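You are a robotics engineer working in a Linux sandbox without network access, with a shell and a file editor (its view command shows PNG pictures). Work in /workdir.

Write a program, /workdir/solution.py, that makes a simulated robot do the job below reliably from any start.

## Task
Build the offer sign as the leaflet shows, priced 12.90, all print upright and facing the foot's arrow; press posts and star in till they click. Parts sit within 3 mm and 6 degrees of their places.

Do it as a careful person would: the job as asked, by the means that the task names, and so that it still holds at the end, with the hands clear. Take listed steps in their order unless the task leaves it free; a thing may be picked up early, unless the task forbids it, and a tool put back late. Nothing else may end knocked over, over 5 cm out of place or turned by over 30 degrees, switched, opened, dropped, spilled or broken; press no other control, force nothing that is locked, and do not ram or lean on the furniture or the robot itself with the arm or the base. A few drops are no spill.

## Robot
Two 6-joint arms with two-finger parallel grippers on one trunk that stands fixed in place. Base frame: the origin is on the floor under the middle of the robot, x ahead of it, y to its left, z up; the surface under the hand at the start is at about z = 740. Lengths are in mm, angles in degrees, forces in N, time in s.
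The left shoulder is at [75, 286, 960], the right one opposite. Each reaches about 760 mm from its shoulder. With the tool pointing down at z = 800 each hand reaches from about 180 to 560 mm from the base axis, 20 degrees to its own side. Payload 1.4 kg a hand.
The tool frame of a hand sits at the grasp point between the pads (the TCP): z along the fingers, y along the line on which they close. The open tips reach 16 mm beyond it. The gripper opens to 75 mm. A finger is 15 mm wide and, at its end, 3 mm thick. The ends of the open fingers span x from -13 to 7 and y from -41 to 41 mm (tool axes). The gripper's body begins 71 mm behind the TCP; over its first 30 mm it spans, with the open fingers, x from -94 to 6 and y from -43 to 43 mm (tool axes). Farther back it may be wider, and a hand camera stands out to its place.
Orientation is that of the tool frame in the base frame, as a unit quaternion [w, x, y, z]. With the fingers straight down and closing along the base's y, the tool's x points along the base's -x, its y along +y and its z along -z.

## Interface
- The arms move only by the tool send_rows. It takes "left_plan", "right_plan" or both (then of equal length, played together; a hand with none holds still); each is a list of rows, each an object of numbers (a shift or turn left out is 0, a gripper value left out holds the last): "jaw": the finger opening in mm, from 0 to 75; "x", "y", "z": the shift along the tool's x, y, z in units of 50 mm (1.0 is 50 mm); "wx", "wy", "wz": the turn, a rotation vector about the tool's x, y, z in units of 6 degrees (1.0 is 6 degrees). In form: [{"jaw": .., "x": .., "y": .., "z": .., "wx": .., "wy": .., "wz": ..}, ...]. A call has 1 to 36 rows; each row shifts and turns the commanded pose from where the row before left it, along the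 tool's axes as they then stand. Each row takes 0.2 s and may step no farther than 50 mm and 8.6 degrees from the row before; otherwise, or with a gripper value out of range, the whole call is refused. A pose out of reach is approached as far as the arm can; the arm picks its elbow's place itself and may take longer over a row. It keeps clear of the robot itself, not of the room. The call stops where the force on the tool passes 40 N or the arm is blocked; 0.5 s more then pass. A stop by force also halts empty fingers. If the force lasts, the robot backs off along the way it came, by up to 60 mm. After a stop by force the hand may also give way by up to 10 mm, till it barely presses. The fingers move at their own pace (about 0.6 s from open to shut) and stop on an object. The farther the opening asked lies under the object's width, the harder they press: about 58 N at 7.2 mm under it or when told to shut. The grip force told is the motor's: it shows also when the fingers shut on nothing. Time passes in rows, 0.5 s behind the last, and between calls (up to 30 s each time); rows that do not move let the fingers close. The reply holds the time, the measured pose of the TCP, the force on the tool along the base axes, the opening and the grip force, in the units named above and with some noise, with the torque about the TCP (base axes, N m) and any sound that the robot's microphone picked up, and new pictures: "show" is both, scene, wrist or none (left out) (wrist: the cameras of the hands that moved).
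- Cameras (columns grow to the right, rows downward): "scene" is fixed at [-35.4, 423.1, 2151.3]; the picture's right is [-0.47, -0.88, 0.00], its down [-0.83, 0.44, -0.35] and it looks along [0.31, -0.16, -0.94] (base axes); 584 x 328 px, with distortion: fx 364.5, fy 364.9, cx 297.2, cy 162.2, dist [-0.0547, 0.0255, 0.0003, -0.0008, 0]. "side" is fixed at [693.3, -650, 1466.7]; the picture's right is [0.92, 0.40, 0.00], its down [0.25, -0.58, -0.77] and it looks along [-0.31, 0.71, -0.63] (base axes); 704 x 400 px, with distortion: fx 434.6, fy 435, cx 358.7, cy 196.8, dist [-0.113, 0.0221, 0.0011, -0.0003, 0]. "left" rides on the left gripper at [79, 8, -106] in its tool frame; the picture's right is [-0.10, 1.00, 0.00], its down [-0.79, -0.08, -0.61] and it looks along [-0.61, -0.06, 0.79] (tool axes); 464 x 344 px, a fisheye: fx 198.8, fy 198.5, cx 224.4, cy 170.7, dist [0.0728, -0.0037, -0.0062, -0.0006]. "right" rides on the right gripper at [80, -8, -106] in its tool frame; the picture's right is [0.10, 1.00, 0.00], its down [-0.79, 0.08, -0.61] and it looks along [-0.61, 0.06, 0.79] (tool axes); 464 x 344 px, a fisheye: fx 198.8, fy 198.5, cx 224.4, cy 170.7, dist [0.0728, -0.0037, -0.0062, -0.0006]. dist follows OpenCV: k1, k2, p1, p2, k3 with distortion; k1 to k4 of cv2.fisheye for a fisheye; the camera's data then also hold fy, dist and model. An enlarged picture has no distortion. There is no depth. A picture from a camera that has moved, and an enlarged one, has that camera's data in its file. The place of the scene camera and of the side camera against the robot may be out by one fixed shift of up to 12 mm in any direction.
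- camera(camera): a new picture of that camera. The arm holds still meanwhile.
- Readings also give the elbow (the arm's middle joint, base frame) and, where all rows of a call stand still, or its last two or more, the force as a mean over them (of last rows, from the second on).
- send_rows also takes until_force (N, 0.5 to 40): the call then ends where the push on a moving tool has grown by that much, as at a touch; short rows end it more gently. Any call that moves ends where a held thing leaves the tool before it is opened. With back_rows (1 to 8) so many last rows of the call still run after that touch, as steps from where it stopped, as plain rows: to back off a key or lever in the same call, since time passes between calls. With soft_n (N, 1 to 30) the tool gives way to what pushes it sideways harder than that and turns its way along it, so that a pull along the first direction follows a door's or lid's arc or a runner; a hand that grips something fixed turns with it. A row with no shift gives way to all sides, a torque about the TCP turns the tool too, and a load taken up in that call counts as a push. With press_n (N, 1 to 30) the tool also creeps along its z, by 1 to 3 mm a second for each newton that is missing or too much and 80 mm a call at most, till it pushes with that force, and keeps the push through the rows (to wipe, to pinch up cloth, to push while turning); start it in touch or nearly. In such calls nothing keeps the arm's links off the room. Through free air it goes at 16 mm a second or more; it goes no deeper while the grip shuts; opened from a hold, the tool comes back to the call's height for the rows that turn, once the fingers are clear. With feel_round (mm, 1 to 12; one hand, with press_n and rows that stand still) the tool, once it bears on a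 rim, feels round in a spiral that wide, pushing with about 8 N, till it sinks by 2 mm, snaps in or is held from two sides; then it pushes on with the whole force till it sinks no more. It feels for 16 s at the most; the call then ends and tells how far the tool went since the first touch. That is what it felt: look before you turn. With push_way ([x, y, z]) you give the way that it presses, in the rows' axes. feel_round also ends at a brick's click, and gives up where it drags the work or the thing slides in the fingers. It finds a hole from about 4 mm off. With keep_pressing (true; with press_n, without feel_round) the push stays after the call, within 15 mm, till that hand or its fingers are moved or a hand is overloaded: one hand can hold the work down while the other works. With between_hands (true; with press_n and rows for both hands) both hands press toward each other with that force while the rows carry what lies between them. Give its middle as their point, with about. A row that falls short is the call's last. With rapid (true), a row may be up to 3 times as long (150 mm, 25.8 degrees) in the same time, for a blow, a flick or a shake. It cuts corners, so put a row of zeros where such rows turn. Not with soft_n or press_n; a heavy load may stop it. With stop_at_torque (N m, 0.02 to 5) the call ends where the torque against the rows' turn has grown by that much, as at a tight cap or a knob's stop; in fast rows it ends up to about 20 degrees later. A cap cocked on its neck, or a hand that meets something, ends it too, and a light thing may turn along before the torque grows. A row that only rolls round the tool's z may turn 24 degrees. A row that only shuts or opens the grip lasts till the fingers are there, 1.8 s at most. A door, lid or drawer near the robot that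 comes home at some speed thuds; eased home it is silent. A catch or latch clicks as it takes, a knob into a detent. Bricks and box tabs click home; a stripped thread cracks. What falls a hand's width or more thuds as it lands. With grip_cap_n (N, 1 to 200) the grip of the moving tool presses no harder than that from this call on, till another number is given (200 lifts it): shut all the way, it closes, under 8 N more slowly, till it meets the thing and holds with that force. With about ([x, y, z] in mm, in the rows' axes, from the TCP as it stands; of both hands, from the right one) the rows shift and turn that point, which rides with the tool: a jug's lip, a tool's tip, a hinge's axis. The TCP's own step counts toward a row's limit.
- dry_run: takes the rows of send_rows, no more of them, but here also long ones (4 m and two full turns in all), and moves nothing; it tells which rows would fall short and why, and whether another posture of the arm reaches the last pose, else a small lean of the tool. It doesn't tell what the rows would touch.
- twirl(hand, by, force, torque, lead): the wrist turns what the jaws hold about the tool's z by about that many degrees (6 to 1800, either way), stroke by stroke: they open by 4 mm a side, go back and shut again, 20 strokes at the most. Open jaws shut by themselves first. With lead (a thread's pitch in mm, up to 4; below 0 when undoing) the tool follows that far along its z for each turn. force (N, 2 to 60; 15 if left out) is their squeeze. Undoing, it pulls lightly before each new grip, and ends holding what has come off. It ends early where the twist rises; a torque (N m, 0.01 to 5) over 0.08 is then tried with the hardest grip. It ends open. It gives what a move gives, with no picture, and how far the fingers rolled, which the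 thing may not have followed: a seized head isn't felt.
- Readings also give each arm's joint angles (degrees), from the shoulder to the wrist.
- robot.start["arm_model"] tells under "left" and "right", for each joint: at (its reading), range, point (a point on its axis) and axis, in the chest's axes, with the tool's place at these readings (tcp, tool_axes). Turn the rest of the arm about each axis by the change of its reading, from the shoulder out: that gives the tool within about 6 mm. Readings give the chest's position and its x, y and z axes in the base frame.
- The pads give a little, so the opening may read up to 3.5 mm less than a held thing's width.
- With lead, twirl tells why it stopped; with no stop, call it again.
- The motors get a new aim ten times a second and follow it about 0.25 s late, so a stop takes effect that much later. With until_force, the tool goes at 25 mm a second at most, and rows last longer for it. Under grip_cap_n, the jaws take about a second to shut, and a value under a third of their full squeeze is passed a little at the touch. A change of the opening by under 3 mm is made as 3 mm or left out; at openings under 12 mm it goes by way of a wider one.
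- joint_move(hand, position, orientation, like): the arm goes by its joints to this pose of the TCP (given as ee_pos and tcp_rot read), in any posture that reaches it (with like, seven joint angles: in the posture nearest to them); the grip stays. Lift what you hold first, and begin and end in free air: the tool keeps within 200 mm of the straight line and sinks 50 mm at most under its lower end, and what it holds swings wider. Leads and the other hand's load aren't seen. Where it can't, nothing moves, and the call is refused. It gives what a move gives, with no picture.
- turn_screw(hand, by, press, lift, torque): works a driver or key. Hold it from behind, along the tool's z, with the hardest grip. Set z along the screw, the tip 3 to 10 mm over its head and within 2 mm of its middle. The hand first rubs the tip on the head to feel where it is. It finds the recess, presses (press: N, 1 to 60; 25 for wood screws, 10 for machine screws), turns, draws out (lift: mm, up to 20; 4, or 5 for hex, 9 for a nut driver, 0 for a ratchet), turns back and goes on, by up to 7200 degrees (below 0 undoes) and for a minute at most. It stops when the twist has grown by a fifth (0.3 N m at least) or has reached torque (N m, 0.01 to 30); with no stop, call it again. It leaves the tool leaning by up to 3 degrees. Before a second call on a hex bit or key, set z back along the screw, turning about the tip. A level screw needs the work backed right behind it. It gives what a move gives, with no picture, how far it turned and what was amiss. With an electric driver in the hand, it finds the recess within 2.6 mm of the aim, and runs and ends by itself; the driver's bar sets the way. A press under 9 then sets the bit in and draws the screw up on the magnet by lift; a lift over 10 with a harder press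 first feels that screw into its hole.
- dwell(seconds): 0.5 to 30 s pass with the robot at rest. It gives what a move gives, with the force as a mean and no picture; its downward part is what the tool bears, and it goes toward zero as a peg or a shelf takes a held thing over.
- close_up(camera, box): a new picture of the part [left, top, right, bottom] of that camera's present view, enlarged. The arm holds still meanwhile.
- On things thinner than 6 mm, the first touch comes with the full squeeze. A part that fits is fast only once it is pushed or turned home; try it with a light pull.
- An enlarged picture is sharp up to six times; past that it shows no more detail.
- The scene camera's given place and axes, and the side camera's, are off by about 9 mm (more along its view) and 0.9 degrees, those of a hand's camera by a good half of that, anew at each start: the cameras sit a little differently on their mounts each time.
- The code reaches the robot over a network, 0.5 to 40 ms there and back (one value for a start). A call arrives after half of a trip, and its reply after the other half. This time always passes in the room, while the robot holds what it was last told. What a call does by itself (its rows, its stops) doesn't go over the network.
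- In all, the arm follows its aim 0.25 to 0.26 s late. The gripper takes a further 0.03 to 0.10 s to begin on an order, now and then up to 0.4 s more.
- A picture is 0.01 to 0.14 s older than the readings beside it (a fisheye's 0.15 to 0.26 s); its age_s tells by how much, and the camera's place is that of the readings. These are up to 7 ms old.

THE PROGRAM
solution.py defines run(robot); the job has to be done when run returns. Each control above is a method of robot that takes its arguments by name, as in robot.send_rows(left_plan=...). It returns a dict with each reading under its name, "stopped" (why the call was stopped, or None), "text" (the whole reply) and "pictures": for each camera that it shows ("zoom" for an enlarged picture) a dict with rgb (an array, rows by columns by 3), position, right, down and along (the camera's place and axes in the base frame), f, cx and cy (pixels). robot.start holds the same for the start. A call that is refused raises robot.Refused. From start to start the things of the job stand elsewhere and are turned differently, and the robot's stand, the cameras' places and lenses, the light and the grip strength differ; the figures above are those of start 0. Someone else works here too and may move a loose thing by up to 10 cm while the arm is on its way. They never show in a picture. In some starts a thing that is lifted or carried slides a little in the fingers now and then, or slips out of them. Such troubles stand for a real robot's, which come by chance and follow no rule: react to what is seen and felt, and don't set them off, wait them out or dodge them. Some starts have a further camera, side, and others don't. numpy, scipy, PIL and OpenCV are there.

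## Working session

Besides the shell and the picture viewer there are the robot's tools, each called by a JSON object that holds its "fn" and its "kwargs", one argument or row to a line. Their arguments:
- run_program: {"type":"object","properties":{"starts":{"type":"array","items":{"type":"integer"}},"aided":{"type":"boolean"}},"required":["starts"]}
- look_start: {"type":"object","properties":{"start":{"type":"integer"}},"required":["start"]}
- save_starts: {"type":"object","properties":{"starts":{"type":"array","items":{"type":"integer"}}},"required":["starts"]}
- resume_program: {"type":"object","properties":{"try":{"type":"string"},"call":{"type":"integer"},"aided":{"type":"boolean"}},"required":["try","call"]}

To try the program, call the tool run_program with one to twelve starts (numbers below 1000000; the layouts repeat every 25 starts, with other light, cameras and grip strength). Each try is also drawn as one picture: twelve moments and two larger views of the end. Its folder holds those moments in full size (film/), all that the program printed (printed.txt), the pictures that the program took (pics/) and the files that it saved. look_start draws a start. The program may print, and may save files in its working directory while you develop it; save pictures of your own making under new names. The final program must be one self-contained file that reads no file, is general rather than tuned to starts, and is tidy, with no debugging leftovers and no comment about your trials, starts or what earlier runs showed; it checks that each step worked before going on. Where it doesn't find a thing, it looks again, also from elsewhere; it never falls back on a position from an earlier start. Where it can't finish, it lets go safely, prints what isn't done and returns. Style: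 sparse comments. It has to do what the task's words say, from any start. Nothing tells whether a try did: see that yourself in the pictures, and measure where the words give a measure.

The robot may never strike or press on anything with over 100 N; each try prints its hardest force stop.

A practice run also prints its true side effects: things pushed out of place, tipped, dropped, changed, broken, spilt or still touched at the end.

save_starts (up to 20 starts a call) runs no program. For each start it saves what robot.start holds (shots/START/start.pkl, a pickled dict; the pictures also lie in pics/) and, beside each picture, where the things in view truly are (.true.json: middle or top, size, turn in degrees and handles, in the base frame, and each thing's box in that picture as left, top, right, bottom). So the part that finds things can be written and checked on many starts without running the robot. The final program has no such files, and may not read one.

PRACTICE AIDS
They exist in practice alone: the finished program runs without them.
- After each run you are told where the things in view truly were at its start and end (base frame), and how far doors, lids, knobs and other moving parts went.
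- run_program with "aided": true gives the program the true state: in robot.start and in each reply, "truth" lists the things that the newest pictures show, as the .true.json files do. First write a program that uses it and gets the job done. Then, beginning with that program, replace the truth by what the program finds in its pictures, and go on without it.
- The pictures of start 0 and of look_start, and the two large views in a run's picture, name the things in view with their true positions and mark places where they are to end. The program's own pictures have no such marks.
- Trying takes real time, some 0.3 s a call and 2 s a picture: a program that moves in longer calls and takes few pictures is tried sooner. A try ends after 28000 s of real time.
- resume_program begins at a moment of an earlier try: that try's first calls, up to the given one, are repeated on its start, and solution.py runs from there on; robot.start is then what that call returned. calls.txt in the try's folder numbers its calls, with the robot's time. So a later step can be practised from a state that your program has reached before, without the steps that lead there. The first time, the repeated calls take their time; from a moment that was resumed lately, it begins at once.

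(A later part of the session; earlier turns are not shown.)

```bash
cd /workdir; cat src/e_arm.py src/f_cell.py
```

```text
# ---------------------------------------------------------------- the arms

LINKS = [((0, 0, 0), 2), ((20, 0, 0), 1), ((0, 0, 264), 1), ((-60, 0, 245), 1), ((0, 0, 74), 0), ((0, 0, 0), 2)]
GRASP_POINT = shift(44, 0, 166.5)
LOW, HIGH = np.array([-100, -70, 24, -85, -84, -115]), np.array([100, 110, 160, 85, 84, 115])
STIFFNESS = np.array([80, 80, 80, 10, 10, 10]) * DEG
FRICTION = np.array([0.3, 0.75, 0.45, 0.5, 0.5, 0.35])
JOINT_DOUBT = (0.5, 1.0, 1.0, 2.5, 1.6, 3.0)
PLAY = np.array([1.0, 1.0, 1.0, 0.3, 0.3, 0.25])


def spin(axis, angles):
    M = np.tile(np.eye(4), np.shape(angles) + (1, 1))
    i, j = (axis + 1) % 3, (axis + 2) % 3
    M[..., i, i] = M[..., j, j] = np.cos(angles * DEG)
    M[..., j, i], M[..., i, j] = np.sin(angles * DEG), -np.sin(angles * DEG)
    return M


def forward(base, q):
    """The poses of the six links and of the tool, for one posture or many."""
    poses = [base]
    for k, (offset, axis) in enumerate(LINKS):
        poses.append(poses[-1] @ shift(*offset) @ spin(axis, q[..., k]))
    return poses[1:] + [poses[-1] @ GRASP_POINT]


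def inverse(base, G):
    """The posture for one tool pose or many; out of reach, the elbow comes out below its range."""
    W = inv(base) @ G @ inv(GRASP_POINT)
    heading = np.arctan2(W[..., 1, 3], W[..., 0, 3]) / DEG
    W = spin(2, -heading) @ W
    lean = np.arctan2(W[..., 0, 2], W[..., 2, 2]) % (2 * np.pi)
    out, up = W[..., 0, 3] - 20 - 74 * np.sin(lean), W[..., 2, 3] - 74 * np.cos(lean)
    upper, lower = 264, np.hypot(60, 245)
    bend = np.arccos(np.clip((out ** 2 + up ** 2 - upper ** 2 - lower ** 2) / (2 * upper * lower), -1, 1))
    shoulder = np.arctan2(out, up) - np.arctan2(lower * np.sin(bend), upper + lower * np.cos(bend))
    elbow = bend + np.arctan2(60, 245)
    wrist = lean - shoulder - elbow, -np.arcsin(W[..., 1, 2]), np.arctan2(W[..., 1, 0], W[..., 1, 1])
    return np.stack([heading * DEG, shoulder, elbow, *wrist], axis=-1) / DEG


def sag(q):
    """How far the joints give under the arm's weight beyond what the motors read."""
    a = q * DEG
    lean = a[..., 1:4].sum(-1)
    return np.stack([0 * lean, 0.65 * np.sin(a[..., 1]), 0 * lean, 0.85 * np.sin(lean),
                     0.3 * np.sin(a[..., 4]) * np.cos(lean), 0 * lean], axis=-1)


def room(q):
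    """Degrees left to the nearest joint limit."""
    return np.minimum(q - LOW, HIGH - q).min(-1)


def beads(a, b, radius, gap=None):
    count = int(np.ceil(norm(np.subtract(b, a)) / (gap or radius))) + 1
    return np.c_[np.linspace(a, b, count), np.full(count, radius)]


@functools.lru_cache(64)
def hand_beads(opening):
    """Balls that fill the hand, in the tool's axes."""
    rows = [(14, -8, 1.8), (8, -12, 2.2), (1, -17, 2.8), (-7, -24, 3.5), (-16, -32, 5), (-27, -44, 7.5), (-40, -66, 10.5), (-54, -92, 13)]
    balls = [beads((-44, 0, -105), (-44, 0, -165), 31), beads((-82, 0, -100), (-82, 0, -115), 17),
             beads((0, 0, -118), (75, 0, -118), 9, 14), [(88, 4, -118, 19), (88, -4, -118, 19)]]
    for side in (1, -1):
        for z, back, r in rows:
            y = side * (opening / 2 + r)
            balls.append(beads((5.5 - r, y, z), (back + r, y, z), r, max(1.5 * r, 5.5)))
        for y in np.linspace(6, max(opening / 2 + 10, 28), 3):
            balls.append(beads((-9, side * y, -77), (-79, side * y, -77), 17, 24))
    return np.concatenate(balls)


LINK_BEADS = {1: beads((0, 0, 130), (0, 0, 264), 42), 2: beads((-45, 0, 20), (-60, 0, 245), 42),
              3: np.array([(0, 0, 30, 45), (-45, 0, 45, 36), (-50, 0, 74, 38)], float)}


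@functools.cache
def part_beads(shape):
    balls = []
    for middle, half in shape.boxes:
        r = min(half.min(), 12)
        axes = [np.linspace(r - h, h - r, int(np.ceil((h - r) / 7)) + 1) for h in half]
        balls += [(*(middle + p), r) for p in itertools.product(*axes)]
    return np.array(balls)


def read_pose(reply, side):
    w, x, y, z = reply[side + '_tcp_rot']
    return pose(reply[side + '_ee_pos'], Rotation.from_quat([x, y, z, w]).as_matrix())


def camera_pose(picture):
    axes = np.array([picture['right'], picture['down'], picture['along']], float).T
    return pose(picture['position'], Rotation.from_matrix(axes).as_matrix())


class Arm:
    """One arm: its readings, the chain of frames that tells where the hand truly is, and its motion."""

    def __init__(self, cell, side):
        self.cell, self.side, self.held = cell, side, None
        start, belief = cell.robot.start, cell.belief
        chest = pose(start['chest position'], np.array(start['chest axes'], float).T)
        self.base = chest @ shift(*start['arm_model'][side]['point'][0][:2])
        self.root, self.joints = Frame('root', self.base), []
        belief.loosen(self.root, (11, 5, 5, 0, 0, 0))
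        for (offset, axis), doubt in zip(LINKS, JOINT_DOUBT):
            self.joints.append(Frame('joint', shift(*offset), parent=([self.root] + self.joints)[-1]))
            belief.loosen(self.joints[-1], np.eye(6)[3 + axis] * doubt)
        self.hand = Frame('hand', GRASP_POINT, PALM, self.joints[-1])
        self.fingers = [Frame('finger', np.eye(4), shape, self.hand) for shape in FINGERS]
        self.aim = read_pose(start, side)
        self.lens = start['pictures'][side]
        self.camera = Frame(side, inv(self.aim) @ camera_pose(self.lens), parent=self.hand)
        belief.loosen(self.camera, (4, 4, 4, 0.4, 0.4, 0.4))
        self.q, self.angles, self.bias, self.lost = np.zeros(6), np.zeros(6), np.zeros(6), True
        self.read(start)

    def read(self, reply):
        self.reading = read_pose(reply, self.side)
        self.opening, self.force = reply[self.side + '_gripper_width'], np.array(reply[self.side + '_ft_force'])
        q = inverse(self.base, self.reading)
        for joint, (_, axis), change in zip(self.joints, LINKS, q + sag(q) - self.angles):
            joint.local = joint.local @ spin(axis, change)
        travel = max(np.abs(q - self.q).max() - 0.25, 0)
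        self.q, self.angles = q, q + sag(q)
        keep = np.exp(-travel / 20)
        self.hand.local = blend(GRASP_POINT, self.hand.local, keep)
        self.cell.belief.loosen(self.hand, PLAY * np.sqrt(1 - keep ** 2), keep)
        for finger, side in zip(self.fingers, (1, -1)):
            finger.local = shift(y=side * self.opening / 2)

    def offsets(self):
        return np.array([rotvec(joint.local[:3, :3] @ spin(axis, -angle)[:3, :3])[axis]
                         for joint, (_, axis), angle in zip(self.joints, LINKS, self.angles)])

    def links(self, q):
        poses = forward(self.root.local, q + sag(q) + self.offsets())
        return poses[:6] + [poses[5] @ self.hand.local]

    def posture(self, G):
        """The readings at which the hand truly lies at G."""
        q = inverse(self.root.local, G @ inv(self.hand.local) @ GRASP_POINT) - self.offsets()
        return q - sag(q)

    def balls(self, q, opening=None, load=None):
        """Middles and radii of balls that fill the arm, and a load (shape, pose in the hand), in each posture."""
        groups = {**LINK_BEADS, 6: hand_beads(self.opening if opening is None else opening)}
        if load:
            balls = part_beads(load[0])
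            groups[6] = np.r_[groups[6], np.c_[apply(load[1], balls[:, :3]), balls[:, 3]]]
        links = self.links(np.atleast_2d(q))
        middles = [spread(links[k], balls) for k, balls in groups.items()]
        return np.concatenate(middles, axis=1).astype(np.float32), np.concatenate([b[:, 3] for b in groups.values()])

    def load(self):
        return (self.held.shape, self.held.local) if self.held else None

    def lead(self):
        return inverse(self.base, self.aim) - self.q

    def strain(self, force, point, torque=(0, 0, 0), q=None):
        """How far the aim must lead each joint for the hand to exert a force at a point."""
        links = self.links(self.q if q is None else q)
        return np.array([M[:3, axis] @ (cross(point - M[:3, 3], np.asarray(force, float)) / 1000 + torque)
                         for M, (_, axis) in zip(links, LINKS)]) / STIFFNESS

    def resync(self):
        """Rows go on from the commanded pose; a joint move to where the hand is makes that pose known."""
        self.aim = forward(self.base, np.clip(self.q + self.bias, LOW - 2, HIGH + 2))[-1]
        x, y, z, w = Rotation.from_matrix(self.aim[:3, :3]).as_quat()
        try:
            self.cell.call('joint_move', hand=self.side, position=self.aim[:3, 3].tolist(), orientation=[w, x, y, z])
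        except self.cell.robot.Refused:
            self.aim = self.reading
        self.lost = False

    def send(self, aims, jaw=None):
        """Plays joint aims, one to a row."""
        if self.lost:
            self.resync()
        rows, units = [], np.array([50, 50, 50, 6, 6, 6])
        for goal in forward(self.base, np.clip(aims, LOW - [0, 0, 2.5, 2.5, 2.5, 2.5], HIGH + 2.5))[-1]:
            d = delta(self.aim, goal)
            for left in range(int(max(norm(d[:3]) / 48, norm(d[3:]) / 8.3)) + 1, 0, -1):
                d = np.round(delta(self.aim, goal) / left / units, 3)
                rows.append(dict(zip(('x', 'y', 'z', 'wx', 'wy', 'wz'), d.tolist())))
                self.aim = self.aim @ step(d * units)
        if jaw is not None:
            rows[0]['jaw'] = float(jaw)
        for k in range(0, len(rows), 36):
            stopped = self.cell.call('send_rows', **{self.side + '_plan': rows[k:k + 36]})['stopped']
            if stopped:
                self.lost = True
                raise Trouble(f'the {self.side} arm was stopped: {stopped}')

    def hold(self, rows=1, jaw=None):
        self.send([self.q + self.lead()] * rows, jaw)

    def follow(self, path, speed=32.0, rest=1, jaw=None):
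        """Goes through joint readings, easing in and out, with the aim leading by the joints' friction."""
        Q = np.vstack([self.q, path])
        Q = np.concatenate([np.linspace(a, b, 2 + int(np.abs(b - a).max()))[k > 0:] for k, (a, b) in enumerate(zip(Q, Q[1:]))])
        tips = forward(self.base, Q)[-1][:, :3, 3]
        lengths = np.maximum(np.linalg.norm(np.diff(tips, axis=0), axis=1), 5 * np.abs(np.diff(Q, axis=0)).max(1))
        way = np.r_[0, np.cumsum(lengths + 1e-6)]
        count = int(way[-1] / speed + np.sqrt(way[-1] / 12)) + 1
        pace = np.minimum(np.minimum(np.arange(count) + 1, count - np.arange(count)), 4)
        points = np.stack([np.interp(np.cumsum(pace) / pace.sum() * way[-1], way, Q[:, k]) for k in range(6)], axis=1)
        lead, aims = np.clip(self.lead() - self.bias, -FRICTION, FRICTION), []
        for change, q in zip(np.diff(points, axis=0, prepend=[self.q]), points):
            lead = np.clip(lead + 3 * change, -FRICTION, FRICTION)
            aims.append(q + self.bias + lead)
        self.send(aims + aims[-1:] * rest, jaw)
        moved = (np.abs(lead) > 0.99 * FRICTION) & (np.abs(Q[-1] - Q[0]) > 1.5)
        self.bias = np.clip(self.bias + np.clip(0.5 * (Q[-1] - self.q), -1, 1) * moved, -4, 4)
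# ---------------------------------------------------------------- the work place: pictures, clearance, routes

def lens_curve(lens):
    """Distances from the axis in a pinhole picture and, for each, in this camera's own."""
    k = lens['dist']
    if lens.get('model') == 'fisheye':
        t = np.linspace(0, 1.45, 300)
        return np.tan(t), t * np.polyval([k[3], k[2], k[1], k[0], 1], t ** 2)
    r = np.linspace(0, 1.2, 300)
    return r, r * np.polyval([k[1], k[0], 1], r ** 2)


def rescale(xy, source, target):
    r = np.linalg.norm(xy, axis=-1, keepdims=True) + 1e-9
    return xy / r * np.interp(r, source, target)


def zoom_box(lens, points, least):
    """The box of the camera's picture whose enlargement shows these points (in the camera's axes)."""
    xy = np.clip(points[:, :2] / np.maximum(points[:, 2:], 10), -1.5, 1.5)
    middle, half = (xy.max(0) + xy.min(0)) / 2, np.maximum(np.ptp(xy, axis=0) / 2, least)
    want = np.array([middle - half, middle + half])
    straight, bent = lens_curve(lens)
    centre, size = np.array([lens['cx'], lens['cy']]), np.array(lens['rgb'].shape[1::-1])
    box = rescale(want, straight, bent)
    for _ in range(6):
        got = rescale(np.array(list(itertools.product(*box.T))), bent, straight)
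        box = box + rescale(want, straight, bent) - rescale(np.array([got.min(0), got.max(0)]), straight, bent)
    low, high = box * lens['f'] + centre
    low = np.clip(np.floor(low), 0, size - 12)
    return [int(v) for v in (*low, *np.clip(np.ceil(high), low + 12, size))]


def around(point, radius):
    return np.asarray(point, float) + radius * np.r_[np.eye(3), -np.eye(3)]


def outline(*frames):
    return np.concatenate([apply(f.pose, np.concatenate(f.shape.corners)) for f in frames])


def box_gap(P, M, boxes):
    local = apply(inv(M), P).astype(np.float32)
    gaps = []
    for middle, half in boxes:
        x, y, z = (np.abs(local - middle.astype(np.float32)) - half.astype(np.float32)).T
        outside = np.sqrt(np.maximum(x, 0) ** 2 + np.maximum(y, 0) ** 2 + np.maximum(z, 0) ** 2)
        gaps.append(outside + np.minimum(np.maximum(np.maximum(x, y), z), 0))
    return np.min(gaps, axis=0)


def gaps(P, r, things, reach=60):
    """For each set of balls, the room between them and the table and things; the larger balls get a wider berth."""
    points = P.reshape(-1, 3).astype(np.float32)
    gap = points[:, 2] - TABLE
    for thing in things:
        corners = outline(thing)
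        near = np.flatnonzero(np.all((points > corners.min(0) - reach - 50) & (points < corners.max(0) + reach + 50), axis=1))
        if len(near):
            gap[near] = np.minimum(gap[near], box_gap(points[near], thing.pose, thing.shape.boxes))
    return np.minimum((gap.reshape(P.shape[:-1]) - np.where(r > 12.5, r * 1.2, r)).min(-1), reach)


def hand_gaps(poses, opening, things, least=0):
    balls = hand_beads(opening)
    balls = balls[balls[:, 3] > least]
    return gaps(spread(poses, balls), balls[:, 3], things, 15)


def apart(P, r, Q, s):
    """For each set of balls, the least gap to any of the other sets."""
    mine, theirs = [(radii > 7) | (np.arange(len(radii)) % 6 == 0) for radii in (r, s)]
    between = cdist(P[:, mine].reshape(-1, 3), Q[:, theirs].reshape(-1, 3)) - np.tile(s[theirs], len(Q))
    return (between.min(1).reshape(len(P), -1) - r[mine]).min(1) - 12


STAND = Frame('stand', np.eye(4), Shape().block(-130, 110, -400, 400, 600, 895).block(-200, 0, -70, 70, 895, 1800))
PARK = np.array([75, -35, 125, 70, 0, 0])


class Cell:
    """The robot and what is known to stand round it."""

    def __init__(self, robot):
        self.robot, self.belief, self.things, self.clicks = robot, Belief(), [], 0
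        self.rng = np.random.default_rng(1)
        self.left, self.right = self.arms = Arm(self, 'left'), Arm(self, 'right')
        self.lens = robot.start['pictures']['scene']
        self.camera = Frame('scene', camera_pose(self.lens))
        self.belief.loosen(self.camera, (9, 9, 12, 0.9, 0.9, 0.9))

    def call(self, name, **arguments):
        reply = getattr(self.robot, name)(**arguments)
        if 'left_ee_pos' in reply:
            for arm in self.arms:
                arm.read(reply)
        self.clicks += 'click' in reply['text'].lower()
        return reply

    def other(self, arm):
        return self.left if arm is self.right else self.right

    def hands(self):
        return [f for arm in self.arms for f in (arm.hand, *arm.fingers)]

    def family(self, thing):
        return [thing] + [t for t in self.things if thing in t.chain()[1:]]

    def without(self, *things):
        return [t for t in self.things if t not in things]

    def picture(self, eye, points):
        """An enlarged view of these points, from a hand's camera or (with the cell as eye) from the scene camera."""
        box = zoom_box(eye.lens, apply(inv(eye.camera.pose), points), 0.08 if eye is self else 0.17)
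        return View(self.call('close_up', camera=eye.camera.name, box=box)['pictures']['zoom'], eye.camera)

    def fit(self, jobs, tries=500):
        return Fit(self.belief, jobs, self.things + self.hands(), tries)

    def clearance(self, arm, q, opening=None, load=None, things=None, alone=False):
        """For each posture, the room round the arm and its load."""
        P, r = arm.balls(q, opening, load)
        gap = gaps(P, r, (self.without(arm.held) if things is None else things) + [STAND])
        other = self.other(arm)
        return gap if alone else np.minimum(gap, apart(P, r, *other.balls(other.q)))

    def route(self, arm, goal, opening=None, margin=22):
        """Postures that lead to the goal clear of everything, or None."""
        def space(q):
            return self.clearance(arm, q, opening, arm.load())

        def distance(a, b):
            return np.linalg.norm((a - b) * [7, 7, 5, 3, 3, 2], axis=-1)

        ends = np.array([arm.q, goal])
        tight = np.minimum(space(ends), margin) - 1.5

        def free(a, b):
            q = np.linspace(a, b, int(distance(a, b) / 14) + 2)
            return np.all(space(q) > np.minimum((tight[:, None] + 0.15 * distance(q, ends[:, None])).min(0), margin))

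        if free(*ends):
            return [goal]
        hands = arm.links(ends)[-1]
        raised = np.concatenate([arm.posture(shift(z=z) @ hands) for z in (30, 60, 100, 150)])
        for count in (150, 500):
            mix = self.rng.uniform(0, 1, (count, 1))
            loose = ends[0] * mix + ends[1] * (1 - mix) + self.rng.normal([0, -14, -4, -8, 0, 0], [14, 18, 18, 22, 18, 18], (count, 6))
            loose = np.clip(loose, LOW, HIGH)
            nodes = np.r_[ends, raised[room(raised) > -1], loose[space(loose) > margin]]
            cost, checked = distance(nodes[:, None], nodes) + 30, set()
            for _ in range(count):
                previous = dijkstra(cost, indices=1, return_predecessors=True)[1]
                path = [0]
                while path[-1] not in (1, -9999):
                    path.append(previous[path[-1]])
                if path[-1] != 1:
                    break
                for a, b in zip(path, path[1:]):
                    if (a, b) not in checked and not free(nodes[a], nodes[b]):
                        cost[a, b] = cost[b, a] = 0
                        break
                    checked.add((a, b))
                else:
                    return list(nodes[path[1:]])
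        return None

    def travel(self, arm, goal, jaw=None):
        arm.resync()
        path = self.route(arm, goal, None if jaw is None else max(jaw, arm.opening))
        if path is None:
            raise Trouble(f'the {arm.side} arm found no free way')
        arm.follow(path, jaw=jaw, rest=2)

    def glide(self, arm, G, speed=14.0, **options):
        """Moves the hand straight to a pose."""
        here = arm.hand.pose
        count = int(norm(delta(here, G)) / 8) + 1
        path = arm.posture(np.array([blend(here, G, t) for t in np.arange(1, count + 1) / count]))
        arm.follow(np.clip(path, LOW - 2, HIGH + 2), speed, **options)

    def settle(self, arm, G, tolerance=1.0, point=(0, 0, 0), tries=8):
        """Nudges the joints until a point of the hand lies where it does at G; tells how far off it stays."""
        for attempt in range(tries + 1):
            miss = norm((apply(G, point) - apply(arm.hand.pose, point)) * [1, 1, 0.6])
            change = arm.posture(G) - arm.q
            if (miss < tolerance and np.abs(change[3:]).max() < 1.0) or attempt == tries:
                return miss
            lead = arm.lead()
            slack = np.sign(change) * np.clip(0.7 * FRICTION - np.sign(change) * (lead - arm.bias), 0, 1.2 * FRICTION)
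            arm.send([arm.q + lead + 0.7 * change + slack * (np.abs(change) > 0.2)])

    def park(self, arm):
        goal = PARK * [1 if arm is self.left else -1, 1, 1, 1, 1, 1]
        if np.abs(arm.q - goal).max() > 5:
            self.travel(arm, goal)

    def viewpoints(self, arm, points, ways, busy=None):
        """Postures, the best first, in which the camera sees the points from about one of these directions.

        busy: postures that the other arm is going to take."""
        middle, count = (points.max(0) + points.min(0)) / 2, 4000
        ways = np.array(ways) / np.linalg.norm(ways, axis=1)[:, None]
        d = ways[self.rng.integers(len(ways), size=count)] + self.rng.normal(0, 0.45, (count, 3))
        d /= np.linalg.norm(d, axis=1)[:, None]
        stretch = self.rng.uniform(1, 2.2, count)
        side = cross(d, self.rng.normal(size=(count, 3)))
        side /= np.linalg.norm(side, axis=1)[:, None]
        C = np.tile(np.eye(4), (count, 1, 1))
        C[:, :3] = np.dstack([side, cross(side, d), -d, middle + d * stretch[:, None] * max(140, 0.7 * norm(np.ptp(points, axis=0)))])
        q = arm.posture(C @ spin(0, self.rng.uniform(-36, -18, count)) @ inv(arm.camera.local))
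        merit = (d @ ways.T).max(1) - 0.2 * stretch - 0.001 * np.abs(q - arm.q).sum(1) / 2
        order = [k for k in np.argsort(-merit) if room(q[k]) > 3 and d[k, 2] > 0.1][:120]
        if not order:
            return []
        other = self.other(arm)
        Q, s = other.balls(other.q if busy is None else np.vstack([other.q, busy]))
        safe = (self.clearance(arm, q[order], load=arm.load(), alone=True) > 30) & (apart(*arm.balls(q[order]), Q, s) > 30)
        for k in np.array(order)[safe]:
            eye = C[k, :3, 3]
            length = np.linalg.norm(points - eye, axis=1)
            depth = cast(eye, (points - eye) / length[:, None], self.things + [other.hand, *other.fingers])[0]
            blocked = (cdist(np.linspace(eye, middle, 12), Q[0][s > 16]) - s[s > 16]).min() < 5
            merit[k] -= 0.7 * np.mean(depth < length - 25) + blocked
        return list(q[sorted(np.array(order)[safe], key=lambda k: -merit[k])])

    def face(self, arm, points, ways, busy=None):
        """Takes the arm to a viewpoint, if it finds one."""
        for q in self.viewpoints(arm, points, ways, busy)[:3]:
            if self.route(arm, q):
                self.travel(arm, q)
                return True
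        return False
```

```bash
cd /workdir; cat src/g_plan.py src/h_job.py src/dbg.py
```

```text
# ---------------------------------------------------------------- how to take each part and bring it to its seat

PAD = np.array([-1.0, 0, 8])
SPARE = 18


def grips(xs, zs, pitches, yaws=(0, 180)):
    """Hand poses, in a part's axes, that bring the middle of the pads to these places."""
    return many(lambda x, z, pitch, yaw: tool((x, 0, z), yaw, pitch) @ shift(*-PAD), xs, zs, pitches, yaws)


def width_in(grip, size):
    return float(np.round(np.abs(grip[:2, 1]) @ size))


class Kind(NamedTuple):
    grips: np.ndarray
    size: tuple  # between the pads, along x and y
    end: tuple  # half sizes of the end that enters
    lean: tuple  # how far one corner of that end is dipped to lead the way, along x and y
    aside: tuple  # how far from the walls that corner is set down
    rolls: tuple  # how far askew the fingers may take it, if it stands out of reach otherwise
    clicks: bool = False


ROLLS = (0, -3, 3, -6, 6, -9, 9, -13, 13)
POST_KIND = Kind(grips([0], (70, 95, 120, 145, 172), (0, 30, 45, 60, 75), (0, 90, 180, 270)), (24, 18), (12, 9), (6, 8), (4, 4), (0,), True)
SLAT_KIND = Kind(grips((-40, -20, 0, 20, 40), [32], range(-40, 41, 10)), (0, 5), (99.5, 0), (2.5, 0), (2.5, 0), ROLLS)
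CASSETTE_KIND = SLAT_KIND._replace(grips=grips(range(-10, 31, 5), [14], range(-15, 16, 5), [180]), size=(0, 18))
CASSETTE_KIND = CASSETTE_KIND._replace(grips=np.r_[CASSETTE_KIND.grips, turn(z=180) @ CASSETTE_KIND.grips])
TILE_KIND = Kind(grips((-6, 0, 6), [56], range(-40, 41, 10)), (0, 5), (19, 2.5), (6, 10), (4, 2.6), ROLLS)
RAIL_KIND = Kind(grips((-30, 0, 30), [12.5], range(-30, 31, 10)), (0, 22), (0, 0), (0, 0), (0, 0), range(-28, 29, 4))
STAR_KIND = Kind(grips([0], (52, 64), range(-60, 61, 10)), (0, 5), (15, 2.5), (7, 10), (4, 2.6), ROLLS, True)


def leaned(kind, corner, height, aside=1.0, lean=1.0):
    """A part's pose over the mouth that it enters, with the leading corner at this height."""
    (x, y), (along, across) = corner * kind.aside * aside, corner * kind.lean * lean
    return shift(-x, -y, height) @ turn(-across, along, about=np.r_[corner * kind.end, 0])


def ease(degrees):
    """The worth of being this far from the joints' limits."""
    return np.where(degrees < -1, -np.inf, np.minimum(degrees, 14) / 2 - 1.5 * np.maximum(4 - degrees, 0))


def leeway(gap):
    """The worth of a gap round the hand."""
    return np.where(gap < 1, -np.inf, np.minimum(gap, 10) / 2 - np.maximum(4 - gap, 0))


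def backed(G, distance, along_fingers):
    return G @ shift(z=-distance) if along_fingers else shift(z=distance) @ G


class Way(NamedTuple):
    merit: float
    arm: Arm
    take: np.ndarray  # the hand in the part's axes as it takes it
    grip: np.ndarray  # and as it holds it
    seat: np.ndarray  # the part in the foot's axes
    corner: np.ndarray
    short: float  # how far over the seat the hand has to stop


class Step:
    """One part's place in the sign, and every way in which a hand can put it there."""

    def __init__(self, part, kind, seats, mouth, built):
        self.part, self.kind, self.seats, self.depth = part, kind, seats, mouth - seats[0][2, 3]
        self.sideways, self.done = kind is POST_KIND, False
        corners = np.array(list(itertools.product(*[(-1.0, 1.0) if lean else (0.0,) for lean in kind.lean])))
        alone = [Frame('part', flat(0, 0, 0, TABLE + 300), part.shape)]
        heights = np.r_[0:48:3, 48:self.depth:10]
        self.rows, self.keys, self.values = [], [], []
        for seat, (index, grip) in itertools.product(seats, enumerate(kind.grips)):
            opening, S = width_in(grip, kind.size) + 12, flat(0, 0, 0) @ seat
            own = hand_gaps(alone[0].pose @ grip, opening, alone, 12.5)
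            down = hand_gaps(many(lambda z: S @ shift(z=z) @ grip, heights[heights <= self.depth]), opening, built)
            first = np.flatnonzero(np.r_[True, down < min(down[-1], 4)])[-1]
            if own < 2 or down[-1] < 1 or heights[first] > (40 if self.depth > 100 else 0):
                continue
            for corner in corners:
                keys = np.array([S @ shift(z=self.depth) @ leaned(kind, corner, z) @ grip for z in (25, -3)]
                                + [S @ shift(z=heights[first]) @ grip])
                gap = min(hand_gaps(keys, opening, built).min(), down[first:].min(), own + 2)
                self.rows.append((index, seat, corner, heights[first]))
                self.keys.append(shift(z=-TABLE) @ keys)
                self.values.append(leeway(gap) - 0.1 * heights[first])
        self.keys, self.indices = np.array(self.keys), np.array([row[0] for row in self.rows])
        pads, pitches = spread(kind.grips, PAD[None])[:, 0], np.arccos(-kind.grips[:, 2, 2]) / DEG
        self.values = self.values - (0.03 * pitches + 0.03 * np.abs(pads[:, 0]) + 0.03 * pads[:, 2])[self.indices]

    def takes(self, cell, arm, ignore=()):
        """For each grip, how well this arm can take the part where it stands, and the hand's pose for it."""
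        kind, here = self.kind, self.part.pose
        takes = np.array([[turn(x=roll, about=apply(grip, PAD)) @ grip for roll in kind.rolls] for grip in kind.grips])
        G = here @ takes
        q = arm.posture(np.stack([G, backed(G, 40, self.sideways), shift(z=25) @ G], axis=2))
        rolls = np.abs(kind.rolls)
        merit = ease(room(q).min(-1) + 3) - (0.15 * rolls if kind is RAIL_KIND else 0.5 * rolls + 0.05 * rolls ** 2)
        things, worth, best = cell.without(self.part, *ignore), np.full(len(takes), -np.inf), merit.argmax(1)
        for k, grip in enumerate(kind.grips):
            for r in np.argsort(-merit[k])[:5]:
                if merit[k, r] + 5 > worth[k]:
                    gap = cell.clearance(arm, q[k, r], width_in(grip, kind.size) + SPARE, things=things, alone=True).min()
                    if merit[k, r] + leeway(gap) > worth[k]:
                        worth[k], best[k] = merit[k, r] + leeway(gap), r
        return worth, takes[np.arange(len(best)), best]

    def merits(self, arm, taking, feet):
        """For each pose of the foot, the merit of each row."""
        static = self.values + taking[self.indices]
        merits, rows = np.full((len(feet), len(static)), -np.inf), np.flatnonzero(np.isfinite(static))
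        for k in range(0, len(feet) if len(rows) else 0, 100):
            q = arm.posture(feet[k:k + 100, None, None] @ self.keys[rows][:, ::2])
            merits[k:k + 100, rows] = static[rows] + ease(room(q).min(-1))
        return merits

    def best(self, cell, foot, offers, things):
        """The best way that is also clear of these things, given each arm's takes; or None."""
        ways = []
        for arm, (taking, takes) in offers.items():
            merits = self.merits(arm, taking, foot[None])[0]
            for k in np.argsort(-merits)[:40]:
                if np.isfinite(merits[k]) and (not ways or merits[k] + 5 > max(way.merit for way in ways)):
                    index, seat, corner, short = self.rows[k]
                    gap = cell.clearance(arm, arm.posture(foot @ self.keys[k]), 30, things=things, alone=True).min()
                    ways.append(Way(merits[k] + leeway(gap / 2), arm, takes[index], self.kind.grips[index], seat, corner, short))
        return max((way for way in ways if np.isfinite(way.merit)), key=lambda way: way.merit, default=None)


# ---------------------------------------------------------------- sliding the foot to where both arms can work on it

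SLIDING_FORCE = 11.5
SOLE = np.array(list(itertools.product(span(105, 5), span(30, 3), [0])))
SOCKET_GRIPS = grips((-SOCKET_X, SOCKET_X), [22.5], (-12, 0, 12, 24, 36, 48), (0, 90, 180, 270))
SOCKET_SIZE = (36, 30)


def footprint(shape):
    middle, half = shape.boxes[0]
    x, y = np.meshgrid(span(half[0], 2 + int(half[0] / 8)), span(half[1], 2 + int(half[1] / 8)))
    edge = (np.abs(x) == half[0]) | (np.abs(y) == half[1]) | (half[1] > 20) & (np.abs(x) % 40 < 8)
    return np.c_[x[edge], y[edge], np.full(edge.sum(), 9.0)]


def ground_gaps(poses, shape, things, table):
    """For a thing lying in each of these poses, the room to the other things and to the table's edge."""
    P = spread(poses, footprint(shape))
    gap = inset(table, P) + 12
    for thing in things:
        if thing.parent is None:
            gap = np.minimum(gap, box_gap(P.reshape(-1, 3), thing.pose, thing.shape.boxes[:1]).reshape(gap.shape))
    return gap.min(-1)


def planar(M):
    return np.r_[M[:2, 3], yaw_of(M)]


def effort(a, b):
    return np.hypot(np.linalg.norm((a - b)[..., :2], axis=-1), 2.0 * wrap(a - b)[..., 2])


def slide(*places):
    """Poses along straight stretches between places on the table."""
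    path = [places[0]]
    for goal in places[1:]:
        d = np.r_[(goal - path[-1])[:2], wrap(goal[2] - path[-1][2])]
        path += list(path[-1] + d * np.linspace(0, 1, int(effort(goal, path[-1]) / 8) + 2)[1:, None])
    return np.array([flat(*p) for p in path])


def sliding_strain(arm, q, F, onward):
    """The joints' lead that overcomes the foot's friction on its way from one pose to the next."""
    P = apply(F, SOLE)
    v = apply(onward, SOLE) - P
    forces = SLIDING_FORCE * v / (np.linalg.norm(v, axis=1)[:, None] + 1e-6) / len(P)
    return arm.strain(forces.sum(0), F[:3, 3], cross(P - F[:3, 3], forces).sum(0) / 1000, q)


def best_stroke(cell, path, things):
    """The arm and grip on a socket that take the foot farthest along a path, and how far."""
    best = (-np.inf, None, None, 0)
    for arm in cell.arms:
        Q = arm.posture(path[None] @ SOCKET_GRIPS[:, None])
        above = arm.posture(shift(z=45) @ path[0] @ SOCKET_GRIPS)
        for grip, q, over in zip(SOCKET_GRIPS, Q, above):
            count = np.argmin(np.r_[room(q) > 3, False]) if room(over) > 0 else 0
            bonus = 2 * min(0.95, -grip[2, 2])
            if count > 1 and count + bonus > best[0]:
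                aims = q[:count - 1] + [sliding_strain(arm, *a) for a in zip(q[:count - 1], path, path[1:])]
                gap = cell.clearance(arm, q[:count], width_in(grip, SOCKET_SIZE) + 20, things=things, alone=True)
                count = np.argmin(np.r_[np.r_[True, room(aims) > -5] & (gap > 6), False])
                if count > 1 and count + bonus > best[0]:
                    best = (count + bonus, arm, grip, count)
    return best[1:]


def slide_path(cell, foot, goal, things, table):
    """A clear path for the foot that the arms can take it along, or None."""
    start = planar(foot.pose)
    middles = np.array(list(itertools.product(range(300, 700, 45), range(-180, 271, 45), start[2] + np.arange(0, 360, 25.7))))
    middles = middles[np.argsort(effort(start, middles) + effort(middles, goal))][:500]
    least = min(ground_gaps(foot.pose, FOOT, things, table) - 2, 18)
    paths = itertools.chain([slide(start, goal)], (slide(start, middle, goal) for middle in middles))
    clear = (p for p in paths if np.all(ground_gaps(p, FOOT, things, table) > np.minimum(least + np.arange(len(p)) / 2, 18)))
    for path in itertools.islice(clear, 50):
        rest = path
        for _ in range(4):
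            count = best_stroke(cell, rest, things)[2]
            if count == len(rest):
                return path
            if count < 4:
                break
            rest = rest[count - 2:]
    return None


def foot_places(cell, foot, steps, things, table, ignore):
    """Places for the foot, the best first, at which every part can be brought to its seat."""
    places = np.array([planar(foot.pose)] + list(itertools.product(range(270, 520, 25), range(-150, 226, 25), range(0, 360, 10))))
    feet = np.array([flat(*p) for p in places])
    gap = ground_gaps(feet, FOOT, things, table)
    loss = 0.03 * effort(places, places[0]) + 0.05 * np.maximum(70 - gap, 0) + np.where(gap < 22, np.inf, 0)
    offers = {step: {arm: step.takes(cell, arm, ignore) for arm in cell.arms} for step in steps}
    for step in steps[::-1]:
        alive = np.flatnonzero(loss < np.inf)
        merit = np.max([step.merits(arm, taking, feet[alive]).max(1) for arm, (taking, _) in offers[step].items()], axis=0)
        if np.isfinite(merit).any():
            loss[alive] += (merit.max() - merit) ** 2 / 4
            loss[loss > loss.min() + 60] = np.inf
    order = []
    for k in np.argsort(loss)[:np.isfinite(loss).sum()]:
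        if len(order) < 40 and np.all(effort(places[order], places[k]) > 28):
            order.append(k)
    for step in steps:
        ways = [step.best(cell, feet[k], offers[step], things) for k in order]
        merit = np.array([way.merit if way else -40 for way in ways])
        loss[order] += (merit.max(initial=-40) - merit) ** 2 / 8
    return places[sorted(order, key=lambda k: loss[k])]
# ---------------------------------------------------------------- the job

PRICE = '1290'
NAME_Z, CASSETTE_Z, HEADER_Z, RAIL_Z = 34.0, 76.0, 152.0, SOCKET_FLOOR + POST_TOP
POCKET_FLOOR, SLOT_FLOOR = CASSETTE_Z + 12, RAIL_Z + 6
SURVEY = np.array([[-4, -9, 106, 63, 0, 0], [-30, 14, 72, 74, 14, 55], [-8, 3, 89, 72, -18, -58], [-36, 14, 80, 50, 0, -3]])
LOOSE, SEATED = np.array([1, 1, 0, 0, 0, 0.3]), np.array([0.4, 0.4, 0.3, 0.8, 0.5, 0.4])


class Job(Cell):
    def __init__(self, robot):
        super().__init__(robot)
        self.leaflet, self.foot = Frame('leaflet', np.eye(4), LEAFLET), Frame('foot', np.eye(4), FOOT)
        self.rail, self.cassette = Frame('top rail', np.eye(4), RAIL), Frame('price cassette', np.eye(4), CASSETTE)
        slats, tiles, posts = self.blocks = [Frame(name + ' block', np.eye(4), shape) for name, shape in
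                                             (('slat', SLAT_BLOCK), ('tile', TILE_BLOCK), ('post', POST_BLOCK))]
        self.name, self.header, self.star = [Frame(name, shift(0, y, 8), shape, slats) for name, y, shape in
                                             (('name slat', 0, NAME), ('header slat', 55, HEADER), ('star', -55, STAR))]
        self.tiles = [Frame('tile', shift(x, y, 8), TILE, tiles) for y in (-32, 32) for x in (-70, 0, 70)]
        self.posts = [Frame('post', shift(x, 0, 8), POST, posts) for x in (-40, 40)]
        self.steps, self.table = [], None

    def list_steps(self, figures):
        def both(x, z):
            return [shift(x, 0, z), shift(x, 0, z) @ turn(z=180)]

        listed = [(post, POST_KIND, both(x, SOCKET_FLOOR), SOCKET_TOP) for post, x in zip(self.posts, (-SOCKET_X, SOCKET_X))]
        listed += [(self.name, SLAT_KIND, [shift(z=NAME_Z)], RAIL_Z), (self.cassette, CASSETTE_KIND, [shift(z=CASSETTE_Z)], RAIL_Z)]
        listed += [(figures[f], TILE_KIND, [shift(x, 0, POCKET_FLOOR)], CASSETTE_Z + 24) for f, x in zip(PRICE, POCKETS)]
        listed += [(self.header, SLAT_KIND, [shift(z=HEADER_Z)], RAIL_Z), (self.rail, RAIL_KIND, both(0, RAIL_Z), RAIL_Z + 12),
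                   (self.star, STAR_KIND, [shift(z=SLOT_FLOOR)], RAIL_Z + 18)]
        built = [Frame('foot', flat(0, 0, 0), FOOT)]
        for part, kind, seats, mouth in listed:
            self.steps.append(Step(part, kind, seats, mouth, built))
            built = built + [Frame(part.name, flat(0, 0, 0) @ seats[0], part.shape)]
# ---- development only
import pickle, time
np.set_printoptions(precision=2,suppress=True,linewidth=200)
def overlay(view,targets,scene,scale=1.5,gap=5):
    e=Edges(view,targets,scene,[],gap)
    im=cv2.resize(view.rgb[:,:,::-1],None,fx=scale,fy=scale,interpolation=cv2.INTER_CUBIC)
    for u in e.uv: cv2.circle(im,tuple(np.rint(((u+.5)*scale-.5)*8).astype(int).tolist()),6,(255,0,255),-1,cv2.LINE_AA,3)
    return im
DBG=dict(n=0,calls=0,t=0,reply=None)
def dump(F,tag=''):
    for v,t in F.jobs:
        DBG['n']+=1; cv2.imwrite(f"o_{DBG['n']:03d}_{tag}_{v.camera.name}.jpg",overlay(v,t,F.scene),[1,88])
    return DBG['n']
_call=Cell.call
def call(self,name,**a):
    r=_call(self,name,**a); DBG['calls']+=1; DBG['t']=r.get('time_s',DBG['t']); DBG['reply']=r
    extra=[l for l in r['text'].splitlines() if any(w in l.lower() for w in('sound','click','thud','short','left the','slid','slip'))]
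    if r['stopped'] or extra: log('   !',name,r['stopped'],extra)
    return r
Cell.call=call
def log(*a): print(f"[{DBG['calls']} {DBG['t']:.0f}s]",*a)
def truths(cell,r):
    T={}
    for t in r.get('truth') or []: T.setdefault(t['name'],[]).append(t)
    return T
```

```bash
cd /workdir; cat mk.py dev.py lay.py mock.py t2.py ex/e3.py mont.py; ls ex runs | head -80
```

```text
import sys,glob
parts=[open(f).read().rstrip('\n')+'\n' for f in sorted(glob.glob('/workdir/src/[a-z]_*.py'))]
parts+=[open('/workdir/'+f).read() for f in sys.argv[1:]]
open('/workdir/solution.py','w').write('\n\n'.join(parts))
compile(open('/workdir/solution.py').read(),'s','exec')
import pickle,json,glob,sys,time,os
for f in sorted(glob.glob('/workdir/src/[a-z]_*.py')): exec(compile(open(f).read(),f,'exec'))
from mont import mont
np.set_printoptions(precision=2,suppress=True,linewidth=170)
def campose(p):
    R=np.array([p['right'],p['down'],p['along']],float).T; u,_,v=np.linalg.svd(R); return pose(p['position'],u@v)
def overlay(view,targets,scene,scale=2,gap=5):
    e=Edges(view,targets,scene,[],gap)
    im=cv2.resize(view.rgb[:,:,::-1],None,fx=scale,fy=scale,interpolation=cv2.INTER_CUBIC)
    for u in e.uv: cv2.circle(im,tuple(np.rint(((u+.5)*scale-.5)*8).astype(int).tolist()),6,(255,0,255),-1,cv2.LINE_AA,3)
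    return im
def truth(s):
    th={}
    for f in glob.glob(f'/workdir/shots/{s}/pics/*.true.json'):
        for t in json.load(open(f))['things']: th.setdefault(t['name'],{})[tuple(t['centre'])]=t
    return {k:list(v.values()) for k,v in th.items()}
from scipy.spatial.transform import Rotation as Rot
def rpose(r,h):
    q=r[h+'_tcp_rot']; return pose(r[h+'_ee_pos'],Rot.from_quat([q[1],q[2],q[3],q[0]]).as_matrix())
def true_scene(s):
    T=truth(s)
    if 'post block' not in T:
        a,b=T['sign post'][:2]; T['post block']=[dict(centre=(np.array(a['centre'])+b['centre'])/2,yaw=a['yaw'])]
    g=lambda n:flat(*T[n][0]['centre'][:2],T[n][0]['yaw']); c=spread(.4,.4,.05,.02,.02,.4)
    foot=Frame('foot',g('sign foot'),FOOT,cov=c); rail=Frame('rail',g('top rail'),RAIL,cov=c); cas=Frame('cas',g('price cassette'),CASSETTE,cov=c)
    pb=Frame('pb',g('post block'),POST_BLOCK,cov=c); tb=Frame('tb',g('tile block'),TILE_BLOCK,cov=c); sb=Frame('sb',g('name slat'),SLAT_BLOCK,cov=c)
    kids=[Frame('post',shift(x,0,8),POST,pb) for x in(-40,40)]+[Frame('tile',shift(x,y,8),TILE,tb) for x in(-70,0,70) for y in(-32,32)]
    kids+=[Frame('name',shift(0,0,8),NAME,sb),Frame('header',shift(0,55,8),HEADER,sb),Frame('star',shift(0,-55,8),STAR,sb)]
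    return [foot,rail,cas,pb,tb,sb],kids
from dev import *
from dev import truth
def things():
    N=lambda n,sh,M=None,p=None:Frame(n,np.eye(4) if M is None else M,sh,p)
    pb,tb,sb=N('post block',POST_BLOCK),N('tile block',TILE_BLOCK),N('slat block',SLAT_BLOCK)
    return [[N('sign foot',FOOT)],[N('top rail',RAIL)],[N('price cassette',CASSETTE)],[pb]+[N('p',POST,shift(x,0,8),pb) for x in(-40,40)],
     [tb]+[N('t',TILE,shift(x,y,8),tb) for y in(-32,32) for x in(-70,0,70)],[sb,N('n',NAME,shift(0,0,8),sb),N('h',HEADER,shift(0,55,8),sb),N('s',STAR,shift(0,-55,8),sb)],[N('leaflet',LEAFLET)]]
def TT(s):
    T=truth(s%25); a,b=T['sign post'][:2]; T['post block']=[dict(centre=(np.array(a['centre'])+b['centre'])/2,yaw=a['yaw'])]
    a,b=T['figure nine tile'][0],T['figure seven tile'][0]; T['tile block']=[dict(centre=(np.array(a['centre'])+b['centre'])/2,yaw=a['yaw'])]; T['slat block']=T['name slat']; T['leaflet']=[dict(centre=(0,0),yaw=0)]
    return {k:flat(*v[0]['centre'][:2],v[0]['yaw']) for k,v in T.items()}
if __name__=='__main__':
  for s in map(int,sys.argv[1:]):
    D=pickle.load(open(f'runs/015_start{s}/d.pkl','rb')); cam=Frame('c',campose(D['pics'][1]['pic'])); t=time.time()
    plan=Plan([View(p['pic'],cam) for p in D['pics'][1:4]],[]); T=TT(s); print('start',s)
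    for fam in things():
        M=T[fam[0].name]; print('  %-14s'%fam[0].name,' | '.join('%.2f %4.0f %4.0f %4.0f'%(r,*(G[:2,3]-M[:2,3]),wrap(yaw_of(G)-yaw_of(M))) for r,G in plan.rated(fam)))
    print(time.time()-t)
from lay import *
class R:
    class Refused(Exception): pass
LEAF={1:(700,345,-82),3:(745,335,-82),5:(668,362,-97),7:(708,368,-85),8:(658,311,-83),10:(675,355,-88),11:(700,385,-87),12:(655,372,-88)}
def mock(s,steps=None):
    r=R(); r.start=pickle.load(open(f'shots/{s}/start.pkl','rb')); j=Job(r); T=TT(s)
    j.foot.local=T['sign foot']; j.rail.local=T['top rail']; j.cassette.local=T['price cassette']; j.leaflet.local=flat(*LEAF.get(s,(700,370,-88)))
    for b in j.blocks: b.local=T[b.name]
    j.things=[j.leaflet,j.foot,j.rail,j.cassette,*j.blocks,j.name,j.header,j.star,*j.tiles,*j.posts]
    fx=min(outline(*j.things)[:,0].min()-15,240); j.table=np.array([[-1,0,fx],[1,0,-900],[0,1,-650],[0,-1,-520.]])
    j.list_steps(dict(zip('951027',j.tiles))); return j
def show(j,st,w):
    if not w: return st.part.name[:6]+' NONE'
    p=apply(w.grip,PAD); pit=np.degrees(np.arcsin(-w.grip[2,0])); yaw=np.degrees(np.arctan2(-w.grip[0,1],w.grip[1,1]))
    return f"{st.part.name[:4]} {w.arm.side[0]} m{w.merit:.0f} x{p[0]:.0f} z{p[2]:.0f} y{yaw:.0f} p{pit:.0f} r{norm(delta(w.take,w.grip)[3:]):.0f} s{w.short:.0f}"
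if __name__=='__main__':
  for s in map(int,sys.argv[1:]):
    t=time.time(); j=mock(s); t1=time.time()
    things=j.without(j.foot,j.rail); P=foot_places(j,j.foot,j.steps,things,j.table,[j.foot]); t2=time.time()
    print(s,planar(j.foot.pose).round(),'->',P[:3].tolist(),'t %.1f %.1f'%(t1-t,t2-t1))
    F=flat(*P[0]); print('   ',' | '.join(show(j,st,st.best(j,F,{a:st.takes(j,a,[j.foot]) for a in j.arms},things)) for st in j.steps))
    path=slide_path(j,j.foot,P[0],things,j.table); out=[]
    while path is not None:
        a,g,n=best_stroke(j,path,things); out.append((a.side,n)); path=path[n-2:] if n<len(path) else None
    print('   ',out,'%.1f'%(time.time()-t2))
from mock import *
for s in range(13):
    j=mock(s); things=j.without(j.foot,j.rail); P=foot_places(j,j.foot,j.steps,things,j.table,[j.foot]); t2=time.time()
    for k in range(min(len(P),6)):
        path=slide_path(j,j.foot,P[k],things,j.table)
        if path is not None: break
    out=[]
    while path is not None:
        a,g,n=best_stroke(j,path,things); out.append((a.side[0],int(n))); path=path[n-2:] if n<len(path) else None
    W=[st.best(j,flat(*P[k]),{a:st.takes(j,a,[j.foot]) for a in j.arms},things) for st in j.steps]
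    print(s,planar(j.foot.pose).round(),'->',k,P[k],out,'%.1f'%(time.time()-t2),' | '.join(show(j,st,w) for st,w in zip(j.steps,W) if not w or w.merit<14 or norm(delta(w.take,w.grip)[3:])>1))
PARK=np.array([75,-35,125,70,0,0.])
def run(robot):
    c=Cell(robot); D=dict(start=robot.start,pics=[])
    c.things=[Frame('u',shift(z=TABLE),Shape().block(180,900,-600,700,0,215))]
    for arm,s in zip(c.arms,(1,-1)):
        c.travel(arm,PARK*[s,1,1,1,1,1],jaw=75)
    def shot(eye,P):
        box=zoom_box(eye.lens,apply(inv(eye.camera.pose),P),.08); r=c.call('close_up',camera=eye.camera.name,box=box)
        D['pics'].append(dict(cam=eye.camera.name,pic=r['pictures']['zoom'],truth=r.get('truth'),q=[a.q for a in c.arms]))
    for y0,y1 in ((-520,660),(-520,-60),(-150,300),(200,660)):
        shot(c,np.array([(x,y,z) for x in(180,880) for y in(y0,y1) for z in(740,800)],float))
    for arm,s in zip(c.arms,(1,-1)):
        shot(arm,apply(arm.hand.pose,[(5,62,-50),(5,-62,-50),(-30,0,35)]))
        for q in np.array([[-4,-9,106,63,0,0],[-30,14,72,74,14,55],[-8,3,89,72,-18,-58],[-36,14,80,50,0,-3]])*[s,1,1,1,s,s]:
            c.travel(arm,q); arm.hold(1)
            shot(arm,apply(arm.camera.pose,[(-110,-110,100),(110,30,100)]))
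        c.travel(arm,PARK*[s,1,1,1,1,1])
    pickle.dump(D,open('d.pkl','wb'))
import sys,cv2,numpy as np
def mont(files,out,cols=2,scale=1.0,label=True):
    ims=[cv2.imread(f) if isinstance(f,str) else f for f in files]
    if scale!=1: ims=[cv2.resize(i,None,fx=scale,fy=scale,interpolation=cv2.INTER_CUBIC if scale>1 else cv2.INTER_AREA) for i in ims]
    h=max(i.shape[0] for i in ims); w=max(i.shape[1] for i in ims)
    rows=(len(ims)+cols-1)//cols
    M=np.zeros((rows*h,cols*w,3),np.uint8)
    for k,i in enumerate(ims):
        r,c=divmod(k,cols); M[r*h:r*h+i.shape[0],c*w:c*w+i.shape[1]]=i
        if label and isinstance(files[k],str): cv2.putText(M,files[k].split('/')[-1][:-4],(c*w+3,r*h+12),0,0.4,(0,255,255),1)
    cv2.imwrite(out,M)
if __name__=='__main__':
    mont(sys.argv[4:],sys.argv[1],int(sys.argv[2]),float(sys.argv[3]))
ex:
common.py
e1.py
e2.py
e3.py

runs:
002_start1
003_start0
004_start0
005_start0
006_start0
007_start0
008_start0
008_start10
008_start5
009_start0
010_start0
011_start0
011_start3
012_start0
013_start0
014_start0
015_start1
015_start10
015_start11
015_start12
015_start3
015_start5
015_start7
015_start8
```

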